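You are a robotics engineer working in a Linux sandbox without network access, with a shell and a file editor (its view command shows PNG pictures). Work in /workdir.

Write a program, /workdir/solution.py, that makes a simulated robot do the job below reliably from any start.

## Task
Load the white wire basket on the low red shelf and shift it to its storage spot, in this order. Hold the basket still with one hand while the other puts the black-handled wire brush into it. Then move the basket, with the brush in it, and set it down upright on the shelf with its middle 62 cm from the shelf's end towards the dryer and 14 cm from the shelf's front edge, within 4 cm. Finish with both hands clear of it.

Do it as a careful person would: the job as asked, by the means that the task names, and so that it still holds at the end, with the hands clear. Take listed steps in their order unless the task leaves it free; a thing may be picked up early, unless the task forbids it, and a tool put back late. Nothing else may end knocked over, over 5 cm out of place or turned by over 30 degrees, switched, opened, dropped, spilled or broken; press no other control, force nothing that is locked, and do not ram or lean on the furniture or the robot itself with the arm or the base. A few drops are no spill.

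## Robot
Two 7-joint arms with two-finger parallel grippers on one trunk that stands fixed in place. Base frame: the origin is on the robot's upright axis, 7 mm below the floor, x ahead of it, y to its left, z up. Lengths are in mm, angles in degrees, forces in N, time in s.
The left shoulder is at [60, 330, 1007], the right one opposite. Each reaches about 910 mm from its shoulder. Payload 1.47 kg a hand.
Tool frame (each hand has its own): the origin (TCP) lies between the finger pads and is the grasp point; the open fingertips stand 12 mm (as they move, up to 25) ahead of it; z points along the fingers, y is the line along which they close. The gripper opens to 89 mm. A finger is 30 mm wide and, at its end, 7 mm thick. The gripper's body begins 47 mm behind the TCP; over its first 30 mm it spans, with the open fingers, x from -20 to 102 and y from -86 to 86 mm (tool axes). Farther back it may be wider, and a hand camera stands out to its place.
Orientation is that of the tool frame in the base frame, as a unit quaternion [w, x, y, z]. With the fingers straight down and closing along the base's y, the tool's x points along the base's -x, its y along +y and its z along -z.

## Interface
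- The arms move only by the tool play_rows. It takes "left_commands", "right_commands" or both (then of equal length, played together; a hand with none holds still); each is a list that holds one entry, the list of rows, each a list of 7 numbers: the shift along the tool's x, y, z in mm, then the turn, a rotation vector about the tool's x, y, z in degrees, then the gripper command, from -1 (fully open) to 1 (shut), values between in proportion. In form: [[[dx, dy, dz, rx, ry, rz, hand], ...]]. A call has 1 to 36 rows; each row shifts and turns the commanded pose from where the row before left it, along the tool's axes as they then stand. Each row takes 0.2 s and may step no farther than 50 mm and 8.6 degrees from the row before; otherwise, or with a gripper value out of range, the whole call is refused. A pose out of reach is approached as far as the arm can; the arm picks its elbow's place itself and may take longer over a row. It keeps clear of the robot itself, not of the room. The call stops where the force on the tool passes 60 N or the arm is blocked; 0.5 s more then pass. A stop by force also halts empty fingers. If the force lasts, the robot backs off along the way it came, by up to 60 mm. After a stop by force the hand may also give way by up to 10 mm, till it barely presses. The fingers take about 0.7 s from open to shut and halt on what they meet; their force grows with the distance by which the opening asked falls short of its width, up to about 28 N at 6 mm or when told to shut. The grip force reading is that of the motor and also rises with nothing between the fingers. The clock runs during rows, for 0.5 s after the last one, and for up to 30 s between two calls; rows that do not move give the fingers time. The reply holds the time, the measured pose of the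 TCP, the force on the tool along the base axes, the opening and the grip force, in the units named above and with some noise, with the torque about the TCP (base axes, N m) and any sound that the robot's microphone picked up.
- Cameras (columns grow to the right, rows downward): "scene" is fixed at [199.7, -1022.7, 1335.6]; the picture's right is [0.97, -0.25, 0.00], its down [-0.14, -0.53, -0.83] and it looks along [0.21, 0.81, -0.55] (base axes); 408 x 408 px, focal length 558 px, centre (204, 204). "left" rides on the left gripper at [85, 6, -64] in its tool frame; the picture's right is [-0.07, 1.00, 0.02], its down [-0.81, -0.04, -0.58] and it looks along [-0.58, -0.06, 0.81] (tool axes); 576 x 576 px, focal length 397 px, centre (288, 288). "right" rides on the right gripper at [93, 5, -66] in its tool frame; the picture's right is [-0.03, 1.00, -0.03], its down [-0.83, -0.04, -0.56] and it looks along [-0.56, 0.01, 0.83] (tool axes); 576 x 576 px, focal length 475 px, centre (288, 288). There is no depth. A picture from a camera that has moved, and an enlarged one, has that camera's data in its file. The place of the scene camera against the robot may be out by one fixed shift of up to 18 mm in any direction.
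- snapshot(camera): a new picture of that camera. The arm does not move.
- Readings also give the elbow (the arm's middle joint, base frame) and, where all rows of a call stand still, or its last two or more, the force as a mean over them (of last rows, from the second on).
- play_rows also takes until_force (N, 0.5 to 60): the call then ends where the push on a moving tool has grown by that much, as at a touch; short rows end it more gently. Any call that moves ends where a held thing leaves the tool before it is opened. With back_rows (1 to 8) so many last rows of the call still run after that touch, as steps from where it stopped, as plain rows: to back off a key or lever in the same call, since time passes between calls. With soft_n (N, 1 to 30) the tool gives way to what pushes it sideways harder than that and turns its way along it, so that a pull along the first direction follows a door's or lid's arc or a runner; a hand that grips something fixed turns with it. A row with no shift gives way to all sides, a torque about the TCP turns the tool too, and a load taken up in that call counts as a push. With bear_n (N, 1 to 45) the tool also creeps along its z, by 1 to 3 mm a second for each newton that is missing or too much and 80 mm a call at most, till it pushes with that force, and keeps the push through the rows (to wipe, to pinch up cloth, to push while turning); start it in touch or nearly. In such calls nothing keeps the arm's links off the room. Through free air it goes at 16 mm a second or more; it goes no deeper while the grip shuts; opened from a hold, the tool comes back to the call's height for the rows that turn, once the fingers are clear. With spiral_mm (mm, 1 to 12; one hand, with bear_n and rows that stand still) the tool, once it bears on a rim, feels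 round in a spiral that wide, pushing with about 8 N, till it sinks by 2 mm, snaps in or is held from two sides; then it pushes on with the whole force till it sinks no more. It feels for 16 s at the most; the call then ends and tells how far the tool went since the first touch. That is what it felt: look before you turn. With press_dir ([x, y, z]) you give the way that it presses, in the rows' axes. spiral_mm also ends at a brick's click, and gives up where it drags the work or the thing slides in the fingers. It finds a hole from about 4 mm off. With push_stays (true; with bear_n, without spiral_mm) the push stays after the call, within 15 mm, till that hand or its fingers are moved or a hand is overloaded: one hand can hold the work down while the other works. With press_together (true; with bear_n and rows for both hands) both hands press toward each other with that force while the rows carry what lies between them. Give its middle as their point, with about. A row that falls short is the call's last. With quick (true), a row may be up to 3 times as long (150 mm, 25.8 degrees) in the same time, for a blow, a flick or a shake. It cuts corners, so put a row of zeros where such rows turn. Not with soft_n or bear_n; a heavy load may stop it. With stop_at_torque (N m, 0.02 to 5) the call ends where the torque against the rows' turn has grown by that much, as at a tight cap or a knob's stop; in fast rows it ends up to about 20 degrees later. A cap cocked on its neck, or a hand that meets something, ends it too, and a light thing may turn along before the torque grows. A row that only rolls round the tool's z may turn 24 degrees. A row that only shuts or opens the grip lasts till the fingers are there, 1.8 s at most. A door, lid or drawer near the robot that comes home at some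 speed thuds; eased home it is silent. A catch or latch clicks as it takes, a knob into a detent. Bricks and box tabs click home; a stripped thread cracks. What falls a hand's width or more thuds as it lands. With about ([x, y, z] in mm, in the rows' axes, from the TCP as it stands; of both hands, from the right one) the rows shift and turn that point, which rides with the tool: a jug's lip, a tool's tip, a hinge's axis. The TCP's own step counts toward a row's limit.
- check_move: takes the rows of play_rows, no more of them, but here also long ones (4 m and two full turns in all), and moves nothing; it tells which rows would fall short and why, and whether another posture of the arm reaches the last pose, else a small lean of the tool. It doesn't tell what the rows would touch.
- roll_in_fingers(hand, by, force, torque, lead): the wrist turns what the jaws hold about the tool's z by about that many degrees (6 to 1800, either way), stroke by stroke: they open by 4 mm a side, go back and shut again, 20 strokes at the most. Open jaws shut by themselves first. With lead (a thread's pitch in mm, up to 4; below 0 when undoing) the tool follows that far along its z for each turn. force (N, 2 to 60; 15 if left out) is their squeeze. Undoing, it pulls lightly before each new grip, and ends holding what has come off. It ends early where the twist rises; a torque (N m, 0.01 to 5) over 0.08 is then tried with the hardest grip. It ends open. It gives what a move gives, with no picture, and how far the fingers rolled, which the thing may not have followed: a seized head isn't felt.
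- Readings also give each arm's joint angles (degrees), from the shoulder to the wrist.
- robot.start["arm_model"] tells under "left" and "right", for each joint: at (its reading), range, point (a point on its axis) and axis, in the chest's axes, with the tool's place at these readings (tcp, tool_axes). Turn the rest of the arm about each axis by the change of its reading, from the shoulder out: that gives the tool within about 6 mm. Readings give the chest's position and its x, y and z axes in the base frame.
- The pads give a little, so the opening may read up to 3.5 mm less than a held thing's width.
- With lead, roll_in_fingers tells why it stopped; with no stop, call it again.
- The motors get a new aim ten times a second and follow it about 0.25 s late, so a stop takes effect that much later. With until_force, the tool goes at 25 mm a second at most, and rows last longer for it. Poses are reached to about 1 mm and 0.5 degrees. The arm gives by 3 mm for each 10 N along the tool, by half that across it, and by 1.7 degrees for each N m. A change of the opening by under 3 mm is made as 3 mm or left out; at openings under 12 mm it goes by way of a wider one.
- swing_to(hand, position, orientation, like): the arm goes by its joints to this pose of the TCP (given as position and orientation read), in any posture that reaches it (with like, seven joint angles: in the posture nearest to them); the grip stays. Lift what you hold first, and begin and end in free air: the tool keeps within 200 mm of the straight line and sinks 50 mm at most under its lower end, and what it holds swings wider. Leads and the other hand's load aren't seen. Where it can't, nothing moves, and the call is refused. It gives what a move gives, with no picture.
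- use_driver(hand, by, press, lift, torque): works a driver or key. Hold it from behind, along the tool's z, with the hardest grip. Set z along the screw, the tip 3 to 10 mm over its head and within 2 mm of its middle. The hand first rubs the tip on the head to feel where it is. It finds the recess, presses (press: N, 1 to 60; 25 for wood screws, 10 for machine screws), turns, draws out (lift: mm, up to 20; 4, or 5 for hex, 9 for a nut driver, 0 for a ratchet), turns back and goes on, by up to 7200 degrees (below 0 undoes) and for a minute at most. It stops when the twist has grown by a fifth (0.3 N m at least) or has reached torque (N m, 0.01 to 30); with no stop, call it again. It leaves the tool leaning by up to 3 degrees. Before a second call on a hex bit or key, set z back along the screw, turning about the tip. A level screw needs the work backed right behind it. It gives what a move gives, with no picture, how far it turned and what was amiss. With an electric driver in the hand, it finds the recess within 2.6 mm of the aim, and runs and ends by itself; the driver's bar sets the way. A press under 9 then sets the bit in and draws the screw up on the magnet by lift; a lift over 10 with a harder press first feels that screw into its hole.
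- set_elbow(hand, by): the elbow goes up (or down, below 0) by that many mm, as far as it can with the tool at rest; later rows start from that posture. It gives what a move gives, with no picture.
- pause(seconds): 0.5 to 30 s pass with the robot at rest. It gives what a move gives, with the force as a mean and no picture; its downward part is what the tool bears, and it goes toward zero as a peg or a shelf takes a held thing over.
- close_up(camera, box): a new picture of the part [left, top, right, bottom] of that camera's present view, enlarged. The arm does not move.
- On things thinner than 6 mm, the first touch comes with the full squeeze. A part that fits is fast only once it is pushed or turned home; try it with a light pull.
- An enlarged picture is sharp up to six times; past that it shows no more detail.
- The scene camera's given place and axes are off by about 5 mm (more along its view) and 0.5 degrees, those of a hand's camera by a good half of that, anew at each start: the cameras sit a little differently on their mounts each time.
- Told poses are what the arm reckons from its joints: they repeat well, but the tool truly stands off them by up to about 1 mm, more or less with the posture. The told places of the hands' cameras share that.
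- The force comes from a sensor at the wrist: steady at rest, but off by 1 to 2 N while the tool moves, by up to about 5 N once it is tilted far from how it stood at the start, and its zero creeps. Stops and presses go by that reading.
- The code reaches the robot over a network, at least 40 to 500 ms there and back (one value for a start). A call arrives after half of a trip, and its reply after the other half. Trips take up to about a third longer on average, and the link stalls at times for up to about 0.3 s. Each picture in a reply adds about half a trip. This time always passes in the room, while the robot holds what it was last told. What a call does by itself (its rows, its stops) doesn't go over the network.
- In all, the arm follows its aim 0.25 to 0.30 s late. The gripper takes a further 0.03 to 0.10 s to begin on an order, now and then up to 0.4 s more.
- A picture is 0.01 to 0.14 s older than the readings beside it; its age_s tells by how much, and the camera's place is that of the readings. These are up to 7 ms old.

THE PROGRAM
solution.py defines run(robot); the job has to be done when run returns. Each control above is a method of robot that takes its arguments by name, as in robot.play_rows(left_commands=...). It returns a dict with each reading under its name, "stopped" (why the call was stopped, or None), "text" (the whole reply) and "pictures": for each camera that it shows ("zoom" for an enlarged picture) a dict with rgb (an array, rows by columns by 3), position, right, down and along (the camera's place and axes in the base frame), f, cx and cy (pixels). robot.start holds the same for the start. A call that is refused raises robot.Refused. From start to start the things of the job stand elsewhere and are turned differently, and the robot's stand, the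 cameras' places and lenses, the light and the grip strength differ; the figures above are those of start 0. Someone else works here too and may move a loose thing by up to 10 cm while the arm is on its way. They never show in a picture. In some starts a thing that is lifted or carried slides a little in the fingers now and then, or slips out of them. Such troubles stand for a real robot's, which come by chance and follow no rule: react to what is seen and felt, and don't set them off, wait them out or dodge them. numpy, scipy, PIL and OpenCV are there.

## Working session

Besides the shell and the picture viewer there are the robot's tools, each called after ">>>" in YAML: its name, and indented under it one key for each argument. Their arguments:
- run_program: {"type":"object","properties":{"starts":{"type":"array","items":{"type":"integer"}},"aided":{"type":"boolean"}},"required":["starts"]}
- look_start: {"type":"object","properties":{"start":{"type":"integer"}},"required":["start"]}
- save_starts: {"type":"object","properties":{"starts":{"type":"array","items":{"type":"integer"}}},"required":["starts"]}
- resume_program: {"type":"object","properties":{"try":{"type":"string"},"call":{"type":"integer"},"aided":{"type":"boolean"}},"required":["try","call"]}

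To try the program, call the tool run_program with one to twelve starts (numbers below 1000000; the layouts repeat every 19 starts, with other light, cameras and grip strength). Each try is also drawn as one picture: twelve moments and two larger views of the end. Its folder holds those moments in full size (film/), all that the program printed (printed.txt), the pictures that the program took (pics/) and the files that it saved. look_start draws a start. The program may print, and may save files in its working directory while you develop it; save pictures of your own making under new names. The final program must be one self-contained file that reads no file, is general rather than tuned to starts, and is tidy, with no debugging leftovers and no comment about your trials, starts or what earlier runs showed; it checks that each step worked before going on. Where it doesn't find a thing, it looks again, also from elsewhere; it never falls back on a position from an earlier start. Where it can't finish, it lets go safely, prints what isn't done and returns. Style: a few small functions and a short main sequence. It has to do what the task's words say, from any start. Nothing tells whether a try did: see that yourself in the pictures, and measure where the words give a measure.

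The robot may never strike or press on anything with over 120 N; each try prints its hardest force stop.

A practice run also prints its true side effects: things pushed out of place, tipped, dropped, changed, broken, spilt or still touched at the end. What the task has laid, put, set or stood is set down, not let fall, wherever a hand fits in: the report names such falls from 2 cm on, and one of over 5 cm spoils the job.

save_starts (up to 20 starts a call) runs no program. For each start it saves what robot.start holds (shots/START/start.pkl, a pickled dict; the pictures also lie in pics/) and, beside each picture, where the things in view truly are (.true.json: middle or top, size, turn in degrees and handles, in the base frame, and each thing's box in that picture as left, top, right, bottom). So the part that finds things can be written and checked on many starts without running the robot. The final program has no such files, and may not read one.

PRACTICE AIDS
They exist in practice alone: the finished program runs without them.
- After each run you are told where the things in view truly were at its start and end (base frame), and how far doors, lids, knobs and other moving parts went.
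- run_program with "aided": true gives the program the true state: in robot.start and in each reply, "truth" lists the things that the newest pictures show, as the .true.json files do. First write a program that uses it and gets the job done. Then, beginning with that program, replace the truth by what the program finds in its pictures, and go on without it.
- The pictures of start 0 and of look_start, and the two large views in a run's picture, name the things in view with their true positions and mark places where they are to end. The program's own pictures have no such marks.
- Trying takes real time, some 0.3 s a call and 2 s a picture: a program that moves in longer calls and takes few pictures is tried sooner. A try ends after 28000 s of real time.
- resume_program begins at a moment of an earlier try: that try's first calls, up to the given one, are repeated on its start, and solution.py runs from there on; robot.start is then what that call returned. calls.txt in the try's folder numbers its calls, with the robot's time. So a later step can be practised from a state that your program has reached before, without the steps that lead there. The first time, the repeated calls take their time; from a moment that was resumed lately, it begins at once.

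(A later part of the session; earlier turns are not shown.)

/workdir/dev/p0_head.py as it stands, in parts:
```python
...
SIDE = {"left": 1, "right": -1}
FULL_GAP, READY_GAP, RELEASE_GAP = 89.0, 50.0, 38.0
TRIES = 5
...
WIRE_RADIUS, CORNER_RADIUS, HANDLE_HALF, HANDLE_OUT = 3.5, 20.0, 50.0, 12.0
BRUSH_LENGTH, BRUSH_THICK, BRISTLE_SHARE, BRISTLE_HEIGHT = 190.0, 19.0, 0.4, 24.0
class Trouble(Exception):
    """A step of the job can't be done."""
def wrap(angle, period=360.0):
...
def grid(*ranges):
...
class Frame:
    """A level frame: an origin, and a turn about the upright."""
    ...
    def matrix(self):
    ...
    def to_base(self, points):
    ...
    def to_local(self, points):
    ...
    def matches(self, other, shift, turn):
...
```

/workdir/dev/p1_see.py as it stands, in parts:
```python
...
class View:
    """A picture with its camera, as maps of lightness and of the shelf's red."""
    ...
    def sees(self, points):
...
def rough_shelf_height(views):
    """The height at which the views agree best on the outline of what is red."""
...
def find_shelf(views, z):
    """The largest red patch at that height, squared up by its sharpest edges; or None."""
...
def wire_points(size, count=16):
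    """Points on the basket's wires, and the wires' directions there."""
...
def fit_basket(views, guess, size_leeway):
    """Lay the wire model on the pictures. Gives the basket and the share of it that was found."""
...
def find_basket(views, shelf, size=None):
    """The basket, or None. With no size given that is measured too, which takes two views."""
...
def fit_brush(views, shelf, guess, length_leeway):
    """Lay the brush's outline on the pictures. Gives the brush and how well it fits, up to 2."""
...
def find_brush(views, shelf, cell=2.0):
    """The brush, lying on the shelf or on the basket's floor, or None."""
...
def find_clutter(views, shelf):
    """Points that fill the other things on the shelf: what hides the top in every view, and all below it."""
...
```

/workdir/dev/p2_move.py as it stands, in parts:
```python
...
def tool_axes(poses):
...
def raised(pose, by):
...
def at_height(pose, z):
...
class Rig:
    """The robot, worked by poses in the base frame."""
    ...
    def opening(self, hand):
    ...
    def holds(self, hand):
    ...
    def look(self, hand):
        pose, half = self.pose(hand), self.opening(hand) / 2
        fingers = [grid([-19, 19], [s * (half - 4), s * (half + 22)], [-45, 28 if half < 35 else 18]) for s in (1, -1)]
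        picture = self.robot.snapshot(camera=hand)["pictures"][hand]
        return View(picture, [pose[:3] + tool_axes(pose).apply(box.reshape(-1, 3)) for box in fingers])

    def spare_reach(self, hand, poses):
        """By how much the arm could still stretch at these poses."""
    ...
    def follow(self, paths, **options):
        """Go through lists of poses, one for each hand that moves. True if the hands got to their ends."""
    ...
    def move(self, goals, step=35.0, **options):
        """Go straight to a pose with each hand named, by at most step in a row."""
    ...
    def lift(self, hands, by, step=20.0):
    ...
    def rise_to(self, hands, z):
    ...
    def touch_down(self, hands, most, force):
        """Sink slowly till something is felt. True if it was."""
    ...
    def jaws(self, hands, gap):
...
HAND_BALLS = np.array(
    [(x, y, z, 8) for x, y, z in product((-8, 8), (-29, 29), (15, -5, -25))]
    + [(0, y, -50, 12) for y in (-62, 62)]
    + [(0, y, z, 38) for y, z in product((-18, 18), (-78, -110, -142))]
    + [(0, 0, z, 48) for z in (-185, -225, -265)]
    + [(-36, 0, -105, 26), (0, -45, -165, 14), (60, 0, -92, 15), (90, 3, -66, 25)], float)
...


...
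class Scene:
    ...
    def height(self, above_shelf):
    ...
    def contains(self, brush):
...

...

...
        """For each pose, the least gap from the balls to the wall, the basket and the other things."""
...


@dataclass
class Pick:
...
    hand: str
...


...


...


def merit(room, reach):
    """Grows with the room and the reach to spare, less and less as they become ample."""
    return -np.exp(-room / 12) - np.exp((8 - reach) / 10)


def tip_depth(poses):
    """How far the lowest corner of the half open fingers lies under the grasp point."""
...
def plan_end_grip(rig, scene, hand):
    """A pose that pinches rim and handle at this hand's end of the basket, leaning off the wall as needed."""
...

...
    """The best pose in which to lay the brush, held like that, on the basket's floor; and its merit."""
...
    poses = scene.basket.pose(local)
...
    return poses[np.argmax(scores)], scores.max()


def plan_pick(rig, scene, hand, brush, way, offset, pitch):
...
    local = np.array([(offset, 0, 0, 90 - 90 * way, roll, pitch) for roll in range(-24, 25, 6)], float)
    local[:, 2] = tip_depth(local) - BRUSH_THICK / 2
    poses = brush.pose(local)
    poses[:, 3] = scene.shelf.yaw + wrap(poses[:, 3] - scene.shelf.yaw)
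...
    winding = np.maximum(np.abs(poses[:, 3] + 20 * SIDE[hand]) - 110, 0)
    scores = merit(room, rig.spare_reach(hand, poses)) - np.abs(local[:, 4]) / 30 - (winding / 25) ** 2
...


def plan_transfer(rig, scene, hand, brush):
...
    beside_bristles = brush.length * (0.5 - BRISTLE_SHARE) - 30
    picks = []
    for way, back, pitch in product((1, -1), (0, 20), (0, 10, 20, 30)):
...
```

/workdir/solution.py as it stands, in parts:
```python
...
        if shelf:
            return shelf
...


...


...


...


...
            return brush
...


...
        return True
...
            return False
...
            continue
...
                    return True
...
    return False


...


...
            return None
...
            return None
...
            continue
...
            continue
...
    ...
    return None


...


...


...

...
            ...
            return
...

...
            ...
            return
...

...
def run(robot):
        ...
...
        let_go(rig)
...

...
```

```bash
cd /workdir && python3 - <<'E'
s=open('dev/p2_move.py').read()
a=s.index('    def room_around'); b=s.index('def merit')
s=s[:a]+'''    def wall_gap(self, poses, balls):
        return (self.shelf.depth - self.shelf.to_local(ball_centres(poses, balls))[..., 0] - balls[:, 3]).min(1)

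    def room_around(self, poses, balls):
        """For each pose, the least gap from the balls to the wall, the basket and the other things."""
        wires = wire_points(self.basket.size)[0]
        sides = [wires[wires[:, 2] == self.basket.size[2]] * [1, 1, k] for k in np.arange(0.08, 1, 0.08)]
        obstacles = cKDTree(np.r_[self.basket.to_base(np.concatenate([wires] + sides)), self.clutter])
        gaps = obstacles.query(ball_centres(poses, balls), distance_upper_bound=100)[0] - balls[:, 3]
        return np.minimum(gaps.min(1), self.wall_gap(poses, balls))


@dataclass
class Pick:
    """How a hand takes the brush: its pose, the brush as balls in the tool's axes, and the plan's merit."""
    hand: str
    pose: np.ndarray
    load: np.ndarray
    merit: float


def ball_centres(poses, balls):
    return poses[:, None, :3] + np.einsum("nij,kj->nki", tool_axes(poses).as_matrix(), balls[:, :3])


def look_pose(shelf, from_end):
    return shelf.pose([shelf.depth - 150, -from_end, LOOK_HEIGHT, 0, 0, 25])


'''+s[b:]
a=s.index('def plan_lay')
s=s[:a]+'''def plan_lay(rig, scene, pick):
    """The best pose in which to lay the brush, held like that, on the basket's floor; and its merit."""
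    side = SIDE[pick.hand]
    local = grid(np.arange(-20, 21, 10), side * np.arange(10, 91, 10), [0], -side * np.array([90, 80, 70, 60]),
                 [-6, 0, 6], [pick.pose[5]]).reshape(-1, 6)
    local[:, 2] = tip_depth(local) + TIP_CLEARANCE + 2 * WIRE_RADIUS
    poses = scene.basket.pose(local)
    room = scene.room_around(poses, np.r_[HAND_BALLS, pick.load])
    scores = merit(room, rig.spare_reach(pick.hand, poses)) - np.abs(local[:, 4]) / 60 - np.abs(local[:, 1]) / 1000
    return poses[np.argmax(scores)], scores.max()


def plan_pick(rig, scene, hand, brush, way, offset, pitch):
    """The best roll for taking the brush that way round, offset along it and with that pitch."""
    local = np.array([(offset, 0, 0, 90 - 90 * way, roll, pitch) for roll in range(-24, 25, 6)], float)
    local[:, 2] = tip_depth(local) - BRUSH_THICK / 2
    poses = brush.pose(local)
    poses[:, 3] = scene.shelf.yaw + wrap(poses[:, 3] - scene.shelf.yaw)
    room = np.min([scene.room_around(raised(poses, z), HAND_BALLS) for z in (0, 60, 120)], axis=0)
    winding = np.maximum(np.abs(poses[:, 3] + 20 * SIDE[hand]) - 110, 0)
    scores = merit(room, rig.spare_reach(hand, poses)) - np.abs(local[:, 4]) / 30 - (winding / 25) ** 2
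    pose = poses[np.argmax(scores)]
    corners = brush.to_base(grid([8 - brush.length / 2, brush.length / 2 - 8], [0, brush.side * BRISTLE_HEIGHT], [0]))
    load = tool_axes(pose).inv().apply(corners.reshape(-1, 3) - pose[:3])
    return Pick(hand, pose, np.c_[load, np.full(4, 12)], scores.max())


def plan_transfer(rig, scene, hand, brush):
    """The grip on the brush's handle that suits both taking it up and laying it in the basket."""
    beside_bristles = brush.length * (0.5 - BRISTLE_SHARE) - 30
    picks = []
    for way, back, pitch in product((1, -1), (0, 20), (0, 10, 20, 30)):
        pick = plan_pick(rig, scene, hand, brush, way, beside_bristles - back, pitch)
        lay, lay_merit = plan_lay(rig, scene, pick)
        cost = back / 60 + abs(pitch - 10) / 150 + abs(pick.pose[3] - lay[3]) / 1000
        picks.append(replace(pick, merit=pick.merit + max(lay_merit, POOR_MERIT) - cost))
    return max(picks, key=lambda pick: pick.merit)


'''
s=s.replace("LOOK_HEIGHT, TRAVEL_HEIGHT = 480.0, 360.0\n","LOOK_HEIGHT, TRAVEL_HEIGHT, CARRY_LIFT, TIP_CLEARANCE = 480.0, 360.0, 30.0, 5.0\nPOOR_MERIT = -2.5\n")
open('dev/p2_move.py','w').write(s)
E
cat > dev/p3_job.py <<'E'
# ---------------------------------------------------------------- the job

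def first_look(rig):
    """Draw the hands back, turn their cameras to the far side and find the shelf roughly."""
    views = [View(rig.robot.start["pictures"][hand]) for hand in SIDE]
    for turn in (0, -25, 25):
        rig.move({hand: Frame(np.zeros(3), turn).pose([450, 220 * side, 960, 0, 0, 22]) for hand, side in SIDE.items()})
        views += [rig.look(hand) for hand in SIDE]
        shelf = find_shelf(views[2:], rough_shelf_height(views))
        if shelf:
            return shelf
    raise Trouble("the red shelf was not found")


def survey(rig):
    """Measure the shelf, the basket and the other things, from several places along the shelf."""
    shelf = first_look(rig)
    for shift in (0, -60, 60):
        views = {hand: [] for hand in SIDE}
        for stations in ((200, 620), (310, 780), (420, 940)):
            rig.move({hand: look_pose(shelf, station + shift) for hand, station in zip(SIDE, stations)})
            for hand in SIDE:
                views[hand].append(rig.look(hand))
        both = views["left"] + views["right"]
        shelf = find_shelf(both, rough_shelf_height(both)) or shelf
        basket = find_basket(views["left"], shelf)
        measured = basket and find_shelf(both, basket.origin[2] - WIRE_RADIUS)
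        if measured and views["left"][0].sees(measured.to_base([[measured.depth / 2, 40, 0]])).all():
            return Scene(measured, basket, find_clutter(views["right"], measured))
    raise Trouble("the basket or the shelf's end was not found")


def travel(rig, scene, hand, goal, balls=HAND_BALLS):
    """Rise to the goal's height and go there, bending the way off the wall where the hand turns."""
    rig.rise_to([hand], goal[2])
    way = goal - rig.pose(hand)
    path = np.linspace(rig.pose(hand), goal, 2 + int(max(np.linalg.norm(way[:3]) / 28, np.abs(way[3:]).sum() / 8)))
    gaps = scene.wall_gap(path, balls)
    path[:, :3] -= np.maximum(min(25, gaps[0], gaps[-1]) - gaps, 0)[:, None] * scene.shelf.matrix()[:, 0]
    return rig.follow({hand: path})


def stand_back(rig, scene, hands, around):
    """Open these hands and take them up to where they look down, on either side of a place."""
    if any(rig.gap[hand] == 0 for hand in hands):
        rig.jaws(hands, READY_GAP)
    rig.rise_to(hands, scene.height(TRAVEL_HEIGHT))
    from_end = -scene.shelf.to_local(around)[1]
    goals = {hand: look_pose(scene.shelf, from_end - 190 * SIDE[hand]) for hand in hands}
    # The hand that moves outward goes first, to make way for the other.
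    for hand in sorted(hands, key=lambda hand: SIDE[hand] * (rig.pose(hand) - goals[hand])[1]):
        travel(rig, scene, hand, goals[hand])


def look_around(rig, scene):
    """Let go, and find the basket and the brush anew from above. Gives the brush."""
    for from_end in (500, 620, 390):
        stand_back(rig, scene, list(SIDE), scene.shelf.to_base([0, -from_end, 0]))
        views = [rig.look(hand) for hand in SIDE]
        nearest = min(views, key=lambda view: np.linalg.norm(view.position - scene.basket.origin))
        basket, brush = find_basket([nearest], scene.shelf, scene.basket.size), find_brush(views, scene.shelf)
        if basket and brush:
            scene.basket = basket
            return brush
    raise Trouble("the brush was not found" if basket else "the basket was not found")


def take_end(rig, scene, hand):
    """Grip this hand's end of the basket, looking again on the way down. True if it is held."""
    if rig.holds(hand):
        return True
    rig.jaws([hand], READY_GAP)
    for _ in range(TRIES):
        expected = scene.basket
        if np.linalg.norm((rig.pose(hand) - plan_end_grip(rig, scene, hand))[:2]) > 30:
            travel(rig, scene, hand, at_height(plan_end_grip(rig, scene, hand), scene.height(TRAVEL_HEIGHT)))
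        travel(rig, scene, hand, raised(plan_end_grip(rig, scene, hand), 70))
        found = find_basket([rig.look(hand)], scene.shelf, expected.size)
        if not found:
            return False
        scene.basket = found
        if not found.matches(expected, 15, 4):
            continue
        grip = plan_end_grip(rig, scene, hand)
        if rig.move({hand: raised(grip, 50)}) and rig.move({hand: grip}, 5.0, until_force=6.0):
            seen, share = fit_basket([rig.look(hand)], found, 0)
            if share > 0.4 and seen.matches(found, 8, 3):
                rig.jaws([hand], 0)
                if rig.holds(hand):
                    return True
                rig.jaws([hand], READY_GAP)
    return False


def brush_stays(rig, scene, hand, brush):
    """The brush as this hand sees it now, if it is still where it was."""
    seen, quality = fit_brush([rig.look(hand)], scene.shelf, brush, 0)
    return seen if quality > 1.1 and seen.matches(brush, 10, 6) else None


def take_brush(rig, scene, pick):
    """Grip the brush by its handle, looking again on the way down. Gives how it is held, or None."""
    hand = pick.hand
    rig.jaws([hand], READY_GAP)
    for _ in range(TRIES):
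        travel(rig, scene, hand, at_height(pick.pose, scene.height(TRAVEL_HEIGHT)))
        brush = find_brush([rig.look(hand)], scene.shelf)
        if not brush:
            return None
        before, pick = pick, plan_transfer(rig, scene, hand, brush)
        if pick.merit < before.merit + POOR_MERIT / 2:
            return None
        if np.linalg.norm((pick.pose - before.pose)[:2]) > 30:
            continue
        travel(rig, scene, hand, at_height(pick.pose, scene.height(TRAVEL_HEIGHT)))
        if not (rig.move({hand: raised(pick.pose, 55)}, 25.0) and brush_stays(rig, scene, hand, brush)):
            continue
        rig.move({hand: raised(pick.pose, 15)}, 5.0, until_force=6.0)
        if rig.touch_down([hand], 35, 3.0) and rig.pose(hand)[2] < pick.pose[2] + 15:
            rig.lift([hand], TIP_CLEARANCE)
            if brush_stays(rig, scene, hand, brush):
                rig.jaws([hand], 0)
                if 0.5 * BRUSH_THICK < rig.opening(hand) < 1.5 * BRUSH_THICK:
                    return pick
                rig.jaws([hand], READY_GAP)
    return None


def carry_brush(rig, scene, pick, goal):
    """Lift the brush over the basket's rim and bring it above the goal. True if it is still held there."""
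    hand = pick.hand
    above = at_height(goal, scene.basket.origin[2] + scene.basket.size[2] + 90)
    if not rig.rise_to([hand], above[2]):
        return False
    # The brush leaves its neighbours before it is turned.
    way = (above - rig.pose(hand)) * [1, 1, 0, 0, 0, 0]
    if np.linalg.norm(way) > 200 and not rig.move({hand: rig.pose(hand) + way * 0.25}, 28.0):
        return False
    return travel(rig, scene, hand, above, np.r_[HAND_BALLS, pick.load]) and rig.holds(hand)


def lay_brush(rig, hand, goal):
    """Lower the brush till it lies, and let go of it. True if it was held to the end."""
    if rig.move({hand: raised(goal, 40)}, 20.0):
        rig.move({hand: raised(goal, 12)}, 5.0, until_force=8.0)
    laid = rig.holds(hand) and rig.touch_down([hand], rig.pose(hand)[2] - goal[2] + 20, 4.0) and rig.holds(hand)
    rig.lift([hand], 2)
    rig.jaws([hand], RELEASE_GAP)
    return laid


def put_brush_in(rig, scene, brush):
    """One attempt: a hand holds the basket and the other lays the brush in it. True if that went through."""
    pick = max((plan_transfer(rig, scene, hand, brush) for hand in SIDE), key=lambda p: p.merit - 0.4 * SIDE[p.hand])
    loader, holder = pick.hand, next(hand for hand in SIDE if hand != pick.hand)
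    in_reach = pick.merit > POOR_MERIT
    arms_cross = SIDE[holder] * scene.basket.to_local(brush.origin)[1] > scene.basket.size[1] / 2
    if arms_cross:
        stand_back(rig, scene, [holder], brush.origin + 130 * SIDE[holder] * scene.shelf.matrix()[:, 1])
    elif in_reach and not take_end(rig, scene, holder):
        return False
    pick = take_brush(rig, scene, pick)
    if pick and not in_reach:
        pass_brush_on(rig, scene, pick)
    if not (pick and in_reach and carry_brush(rig, scene, pick, plan_lay(rig, scene, pick)[0])):
        return False
    if not take_end(rig, scene, holder):
        return False
    goal = plan_lay(rig, scene, pick)[0]
    if not (carry_brush(rig, scene, pick, goal) and lay_brush(rig, loader, goal)):
        return False
    rig.rise_to([loader], scene.height(TRAVEL_HEIGHT))
    return rig.holds(holder)


def pass_brush_on(rig, scene, pick):
    """Lay the brush on the shelf beside the basket, where either hand reaches it."""
    along = scene.shelf.to_local(scene.basket.origin)[1] - scene.basket.size[1] / 2 - 140
    goal = scene.shelf.pose([110, along, 0, 0, 0, pick.pose[5]])
    goal = raised(goal, tip_depth(goal) + TIP_CLEARANCE)
    if carry_brush(rig, scene, pick, goal):
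        lay_brush(rig, pick.hand, goal)


def load_basket(rig, scene):
    brush = look_around(rig, scene)
    for _ in range(TRIES):
        laid = put_brush_in(rig, scene, brush)
        if laid:
            brush = find_brush([rig.look(hand) for hand in SIDE if not rig.holds(hand)], scene.shelf)
        if not (laid and brush and scene.contains(brush)):
            let_go(rig)
            brush = look_around(rig, scene)
        if laid and scene.contains(brush):
            return
    raise Trouble("the brush could not be laid in the basket")


def carry_basket(rig, scene):
    """With a hand at each end, lift the basket a little and bring it over its spot."""
    basket, spot = scene.basket, scene.spot()
    shift, turn = (spot.origin - basket.origin) * [1, 1, 0], wrap(spot.yaw - basket.yaw, 180)
    if not rig.lift(SIDE, CARRY_LIFT, 6.0):
        return
    shares = (1 - np.cos(np.linspace(0, np.pi, 4 + int(max(np.linalg.norm(shift) / 14, abs(turn) / 1.5))))) / 2
    paths = {}
    for hand in SIDE:
        grip = np.r_[basket.to_local(rig.pose(hand)[:3]), rig.pose(hand)[3:] - [basket.yaw, 0, 0]]
        paths[hand] = np.array([Frame(basket.origin + k * shift, basket.yaw + k * turn).pose(grip) for k in shares])
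    if all(rig.holds(hand) for hand in SIDE):
        rig.follow(paths)


def shift_basket(rig, scene):
    for _ in range(TRIES):
        if all(take_end(rig, scene, hand) for hand in SIDE):
            carry_basket(rig, scene)
            rig.touch_down(SIDE, CARRY_LIFT + 10, 5.0)
        brush = look_around(rig, scene)
        if not scene.contains(brush):
            load_basket(rig, scene)
        elif np.linalg.norm((scene.basket.origin - scene.spot().origin)[:2]) < 20:
            return
    raise Trouble("the basket is not at its storage spot")


def let_go(rig):
    """Set down whatever is held and open the hands."""
    for hand in SIDE:
        if rig.holds(hand):
            rig.touch_down([hand], 300, 4.0)
    rig.jaws(SIDE, READY_GAP)


def run(robot):
    rig = Rig(robot)
    try:
        scene = survey(rig)
        load_basket(rig, scene)
        shift_basket(rig, scene)
        print("Done: the basket stands at its storage spot with the brush in it.")
    except (Trouble, robot.Refused) as reason:
        print("Not done:", reason)
        let_go(rig)
        rig.rise_to(SIDE, robot.start["left_position"][2])
E
cat > dev/p9_log.py <<'E'


# ---- development wrapper
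import pickle as _pk, inspect as _in, traceback as _tb
np.set_printoptions(suppress=True,precision=1,linewidth=250)
_LOG=[];_PICS=[]
def _who(): return '<'.join([f.function for f in _in.stack(0)[2:8] if f.function not in('follow','move','call','w','<listcomp>','<genexpr>','run','<module>')][:2])
class _Proxy:
    def __init__(s,r): s.r=r; s.start=r.start; s.Refused=r.Refused; s.last=r.start; s.n=0
    def __getattr__(s,name):
        def call(**k):
            r=getattr(s.r,name)(**k); s.n+=1
            if name=='snapshot':
                c=k['camera']; _PICS.append(dict(r['pictures'][c],cam=c,tag=_who(),n=s.n,truth=r.get('truth'),state={a:b for a,b in s.last.items() if a not in('pictures','text','truth','arm_model')})); _LOG.append(f'{s.n} snap {c} #{len(_PICS)-1} {_who()}')
            elif 'time' in r:
                s.last=r; o=f"{s.n} t{r['time']} {_who()}"
                for h in SIDE:
                    if h+'_commands' in k:
                        w,x,y,z=r[h+'_orientation']; e=(Rotation.from_quat([x,y,z,w])*tool_axes(np.zeros(6))).as_euler('ZXY',degrees=True)*[1,1,-1]
                        f=lambda v,d=0:' '.join(f'{a:.{d}f}' for a in v)
                        o+=f" |{h[0]} {f(r[h+'_position'])} a {f(e)} F {f(r[h+'_ft_force'],1)} g {r[h+'_finger_gap']} q[{f(r[h+'_joint angles'])}]"
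                extra={a:b for a,b in r.items() if a not in s.start and 'allow' not in a}
                _LOG.append(o+(f" STOP {r['stopped']}" if r['stopped'] else '')+(f' {extra}' if extra else ''))
            return r
        return call
def _spy(name):
    fn=globals()[name]
    def w(*a,**k):
        r=fn(*a,**k); t=r
        if name=='plan_transfer': t=(r.hand,r.pose,round(r.merit,2))
        if name=='find_clutter': t=len(r),(-a[1].to_local(r)[:,1]).min() if len(r) else None
        import re
        _LOG.append('    '+name+' '+re.sub(r'(\.\d\d)\d+',r'\1',str(t).replace('np.float64','').replace('array','').replace('origin=','')));return r
    globals()[name]=w
for _n in('find_shelf','fit_basket','fit_brush','plan_transfer','find_clutter'): _spy(_n)
_run=run
def run(robot):
    try: _run(_Proxy(robot))
    except Exception: _LOG.append(_tb.format_exc()); raise
    finally:
        open('log.txt','w').write('\n'.join(_LOG)+'\n'); _pk.dump(_PICS,open('pics.pkl','wb'))
E
cat > dev/build.sh <<'E'
cd /workdir
cat dev/p0_head.py dev/p1_see.py dev/p2_move.py dev/p3_job.py > solution.py
[ "$1" = final ] || cat dev/p9_log.py >> solution.py
python3 -c "import solution"
E
sh dev/build.sh
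```

```text
(no output)
```

>>> run_program:
  starts: [0]

```text
start 0: the program ran to its end; ended at 327 s after 165 calls; force stops 0; side effects: none; picture: runs/009_start0/film.png
truly, at the start (base frame, mm): wire brush middle [474.0, -263.0, 486.0], turned 79.0 degrees; freezer basket middle [483.0, 119.0, 562.0], turned -170.0 degrees; low red shelf top [500.0, -369.0, 477.0], turned -3.0 degrees; wood filler tube middle [547.0, -462.0, 621.0], turned -49.0 degrees; stir stick middle [417.0, -558.0, 614.0], turned 2.0 degrees; stir stick middle [410.0, -550.0, 598.0], turned -6.0 degrees; painters caulk tube middle [555.0, -590.0, 621.0], turned -106.0 degrees
truly, at the end (base frame, mm): wire brush middle [522.0, -247.0, 486.0], turned 97.0 degrees; freezer basket middle [475.0, 112.0, 562.0], turned -173.0 degrees; low red shelf top [500.0, -369.0, 477.0], turned -3.0 degrees; wood filler tube middle [547.0, -462.0, 621.0], turned -49.0 degrees
truly, parts that move: caulking gun trigger turns from 0 (shut) to 20 (open) degrees: -0 at the start, -0 to -0 on the way, -0 at the end
Not done: the brush could not be laid in the basket
```

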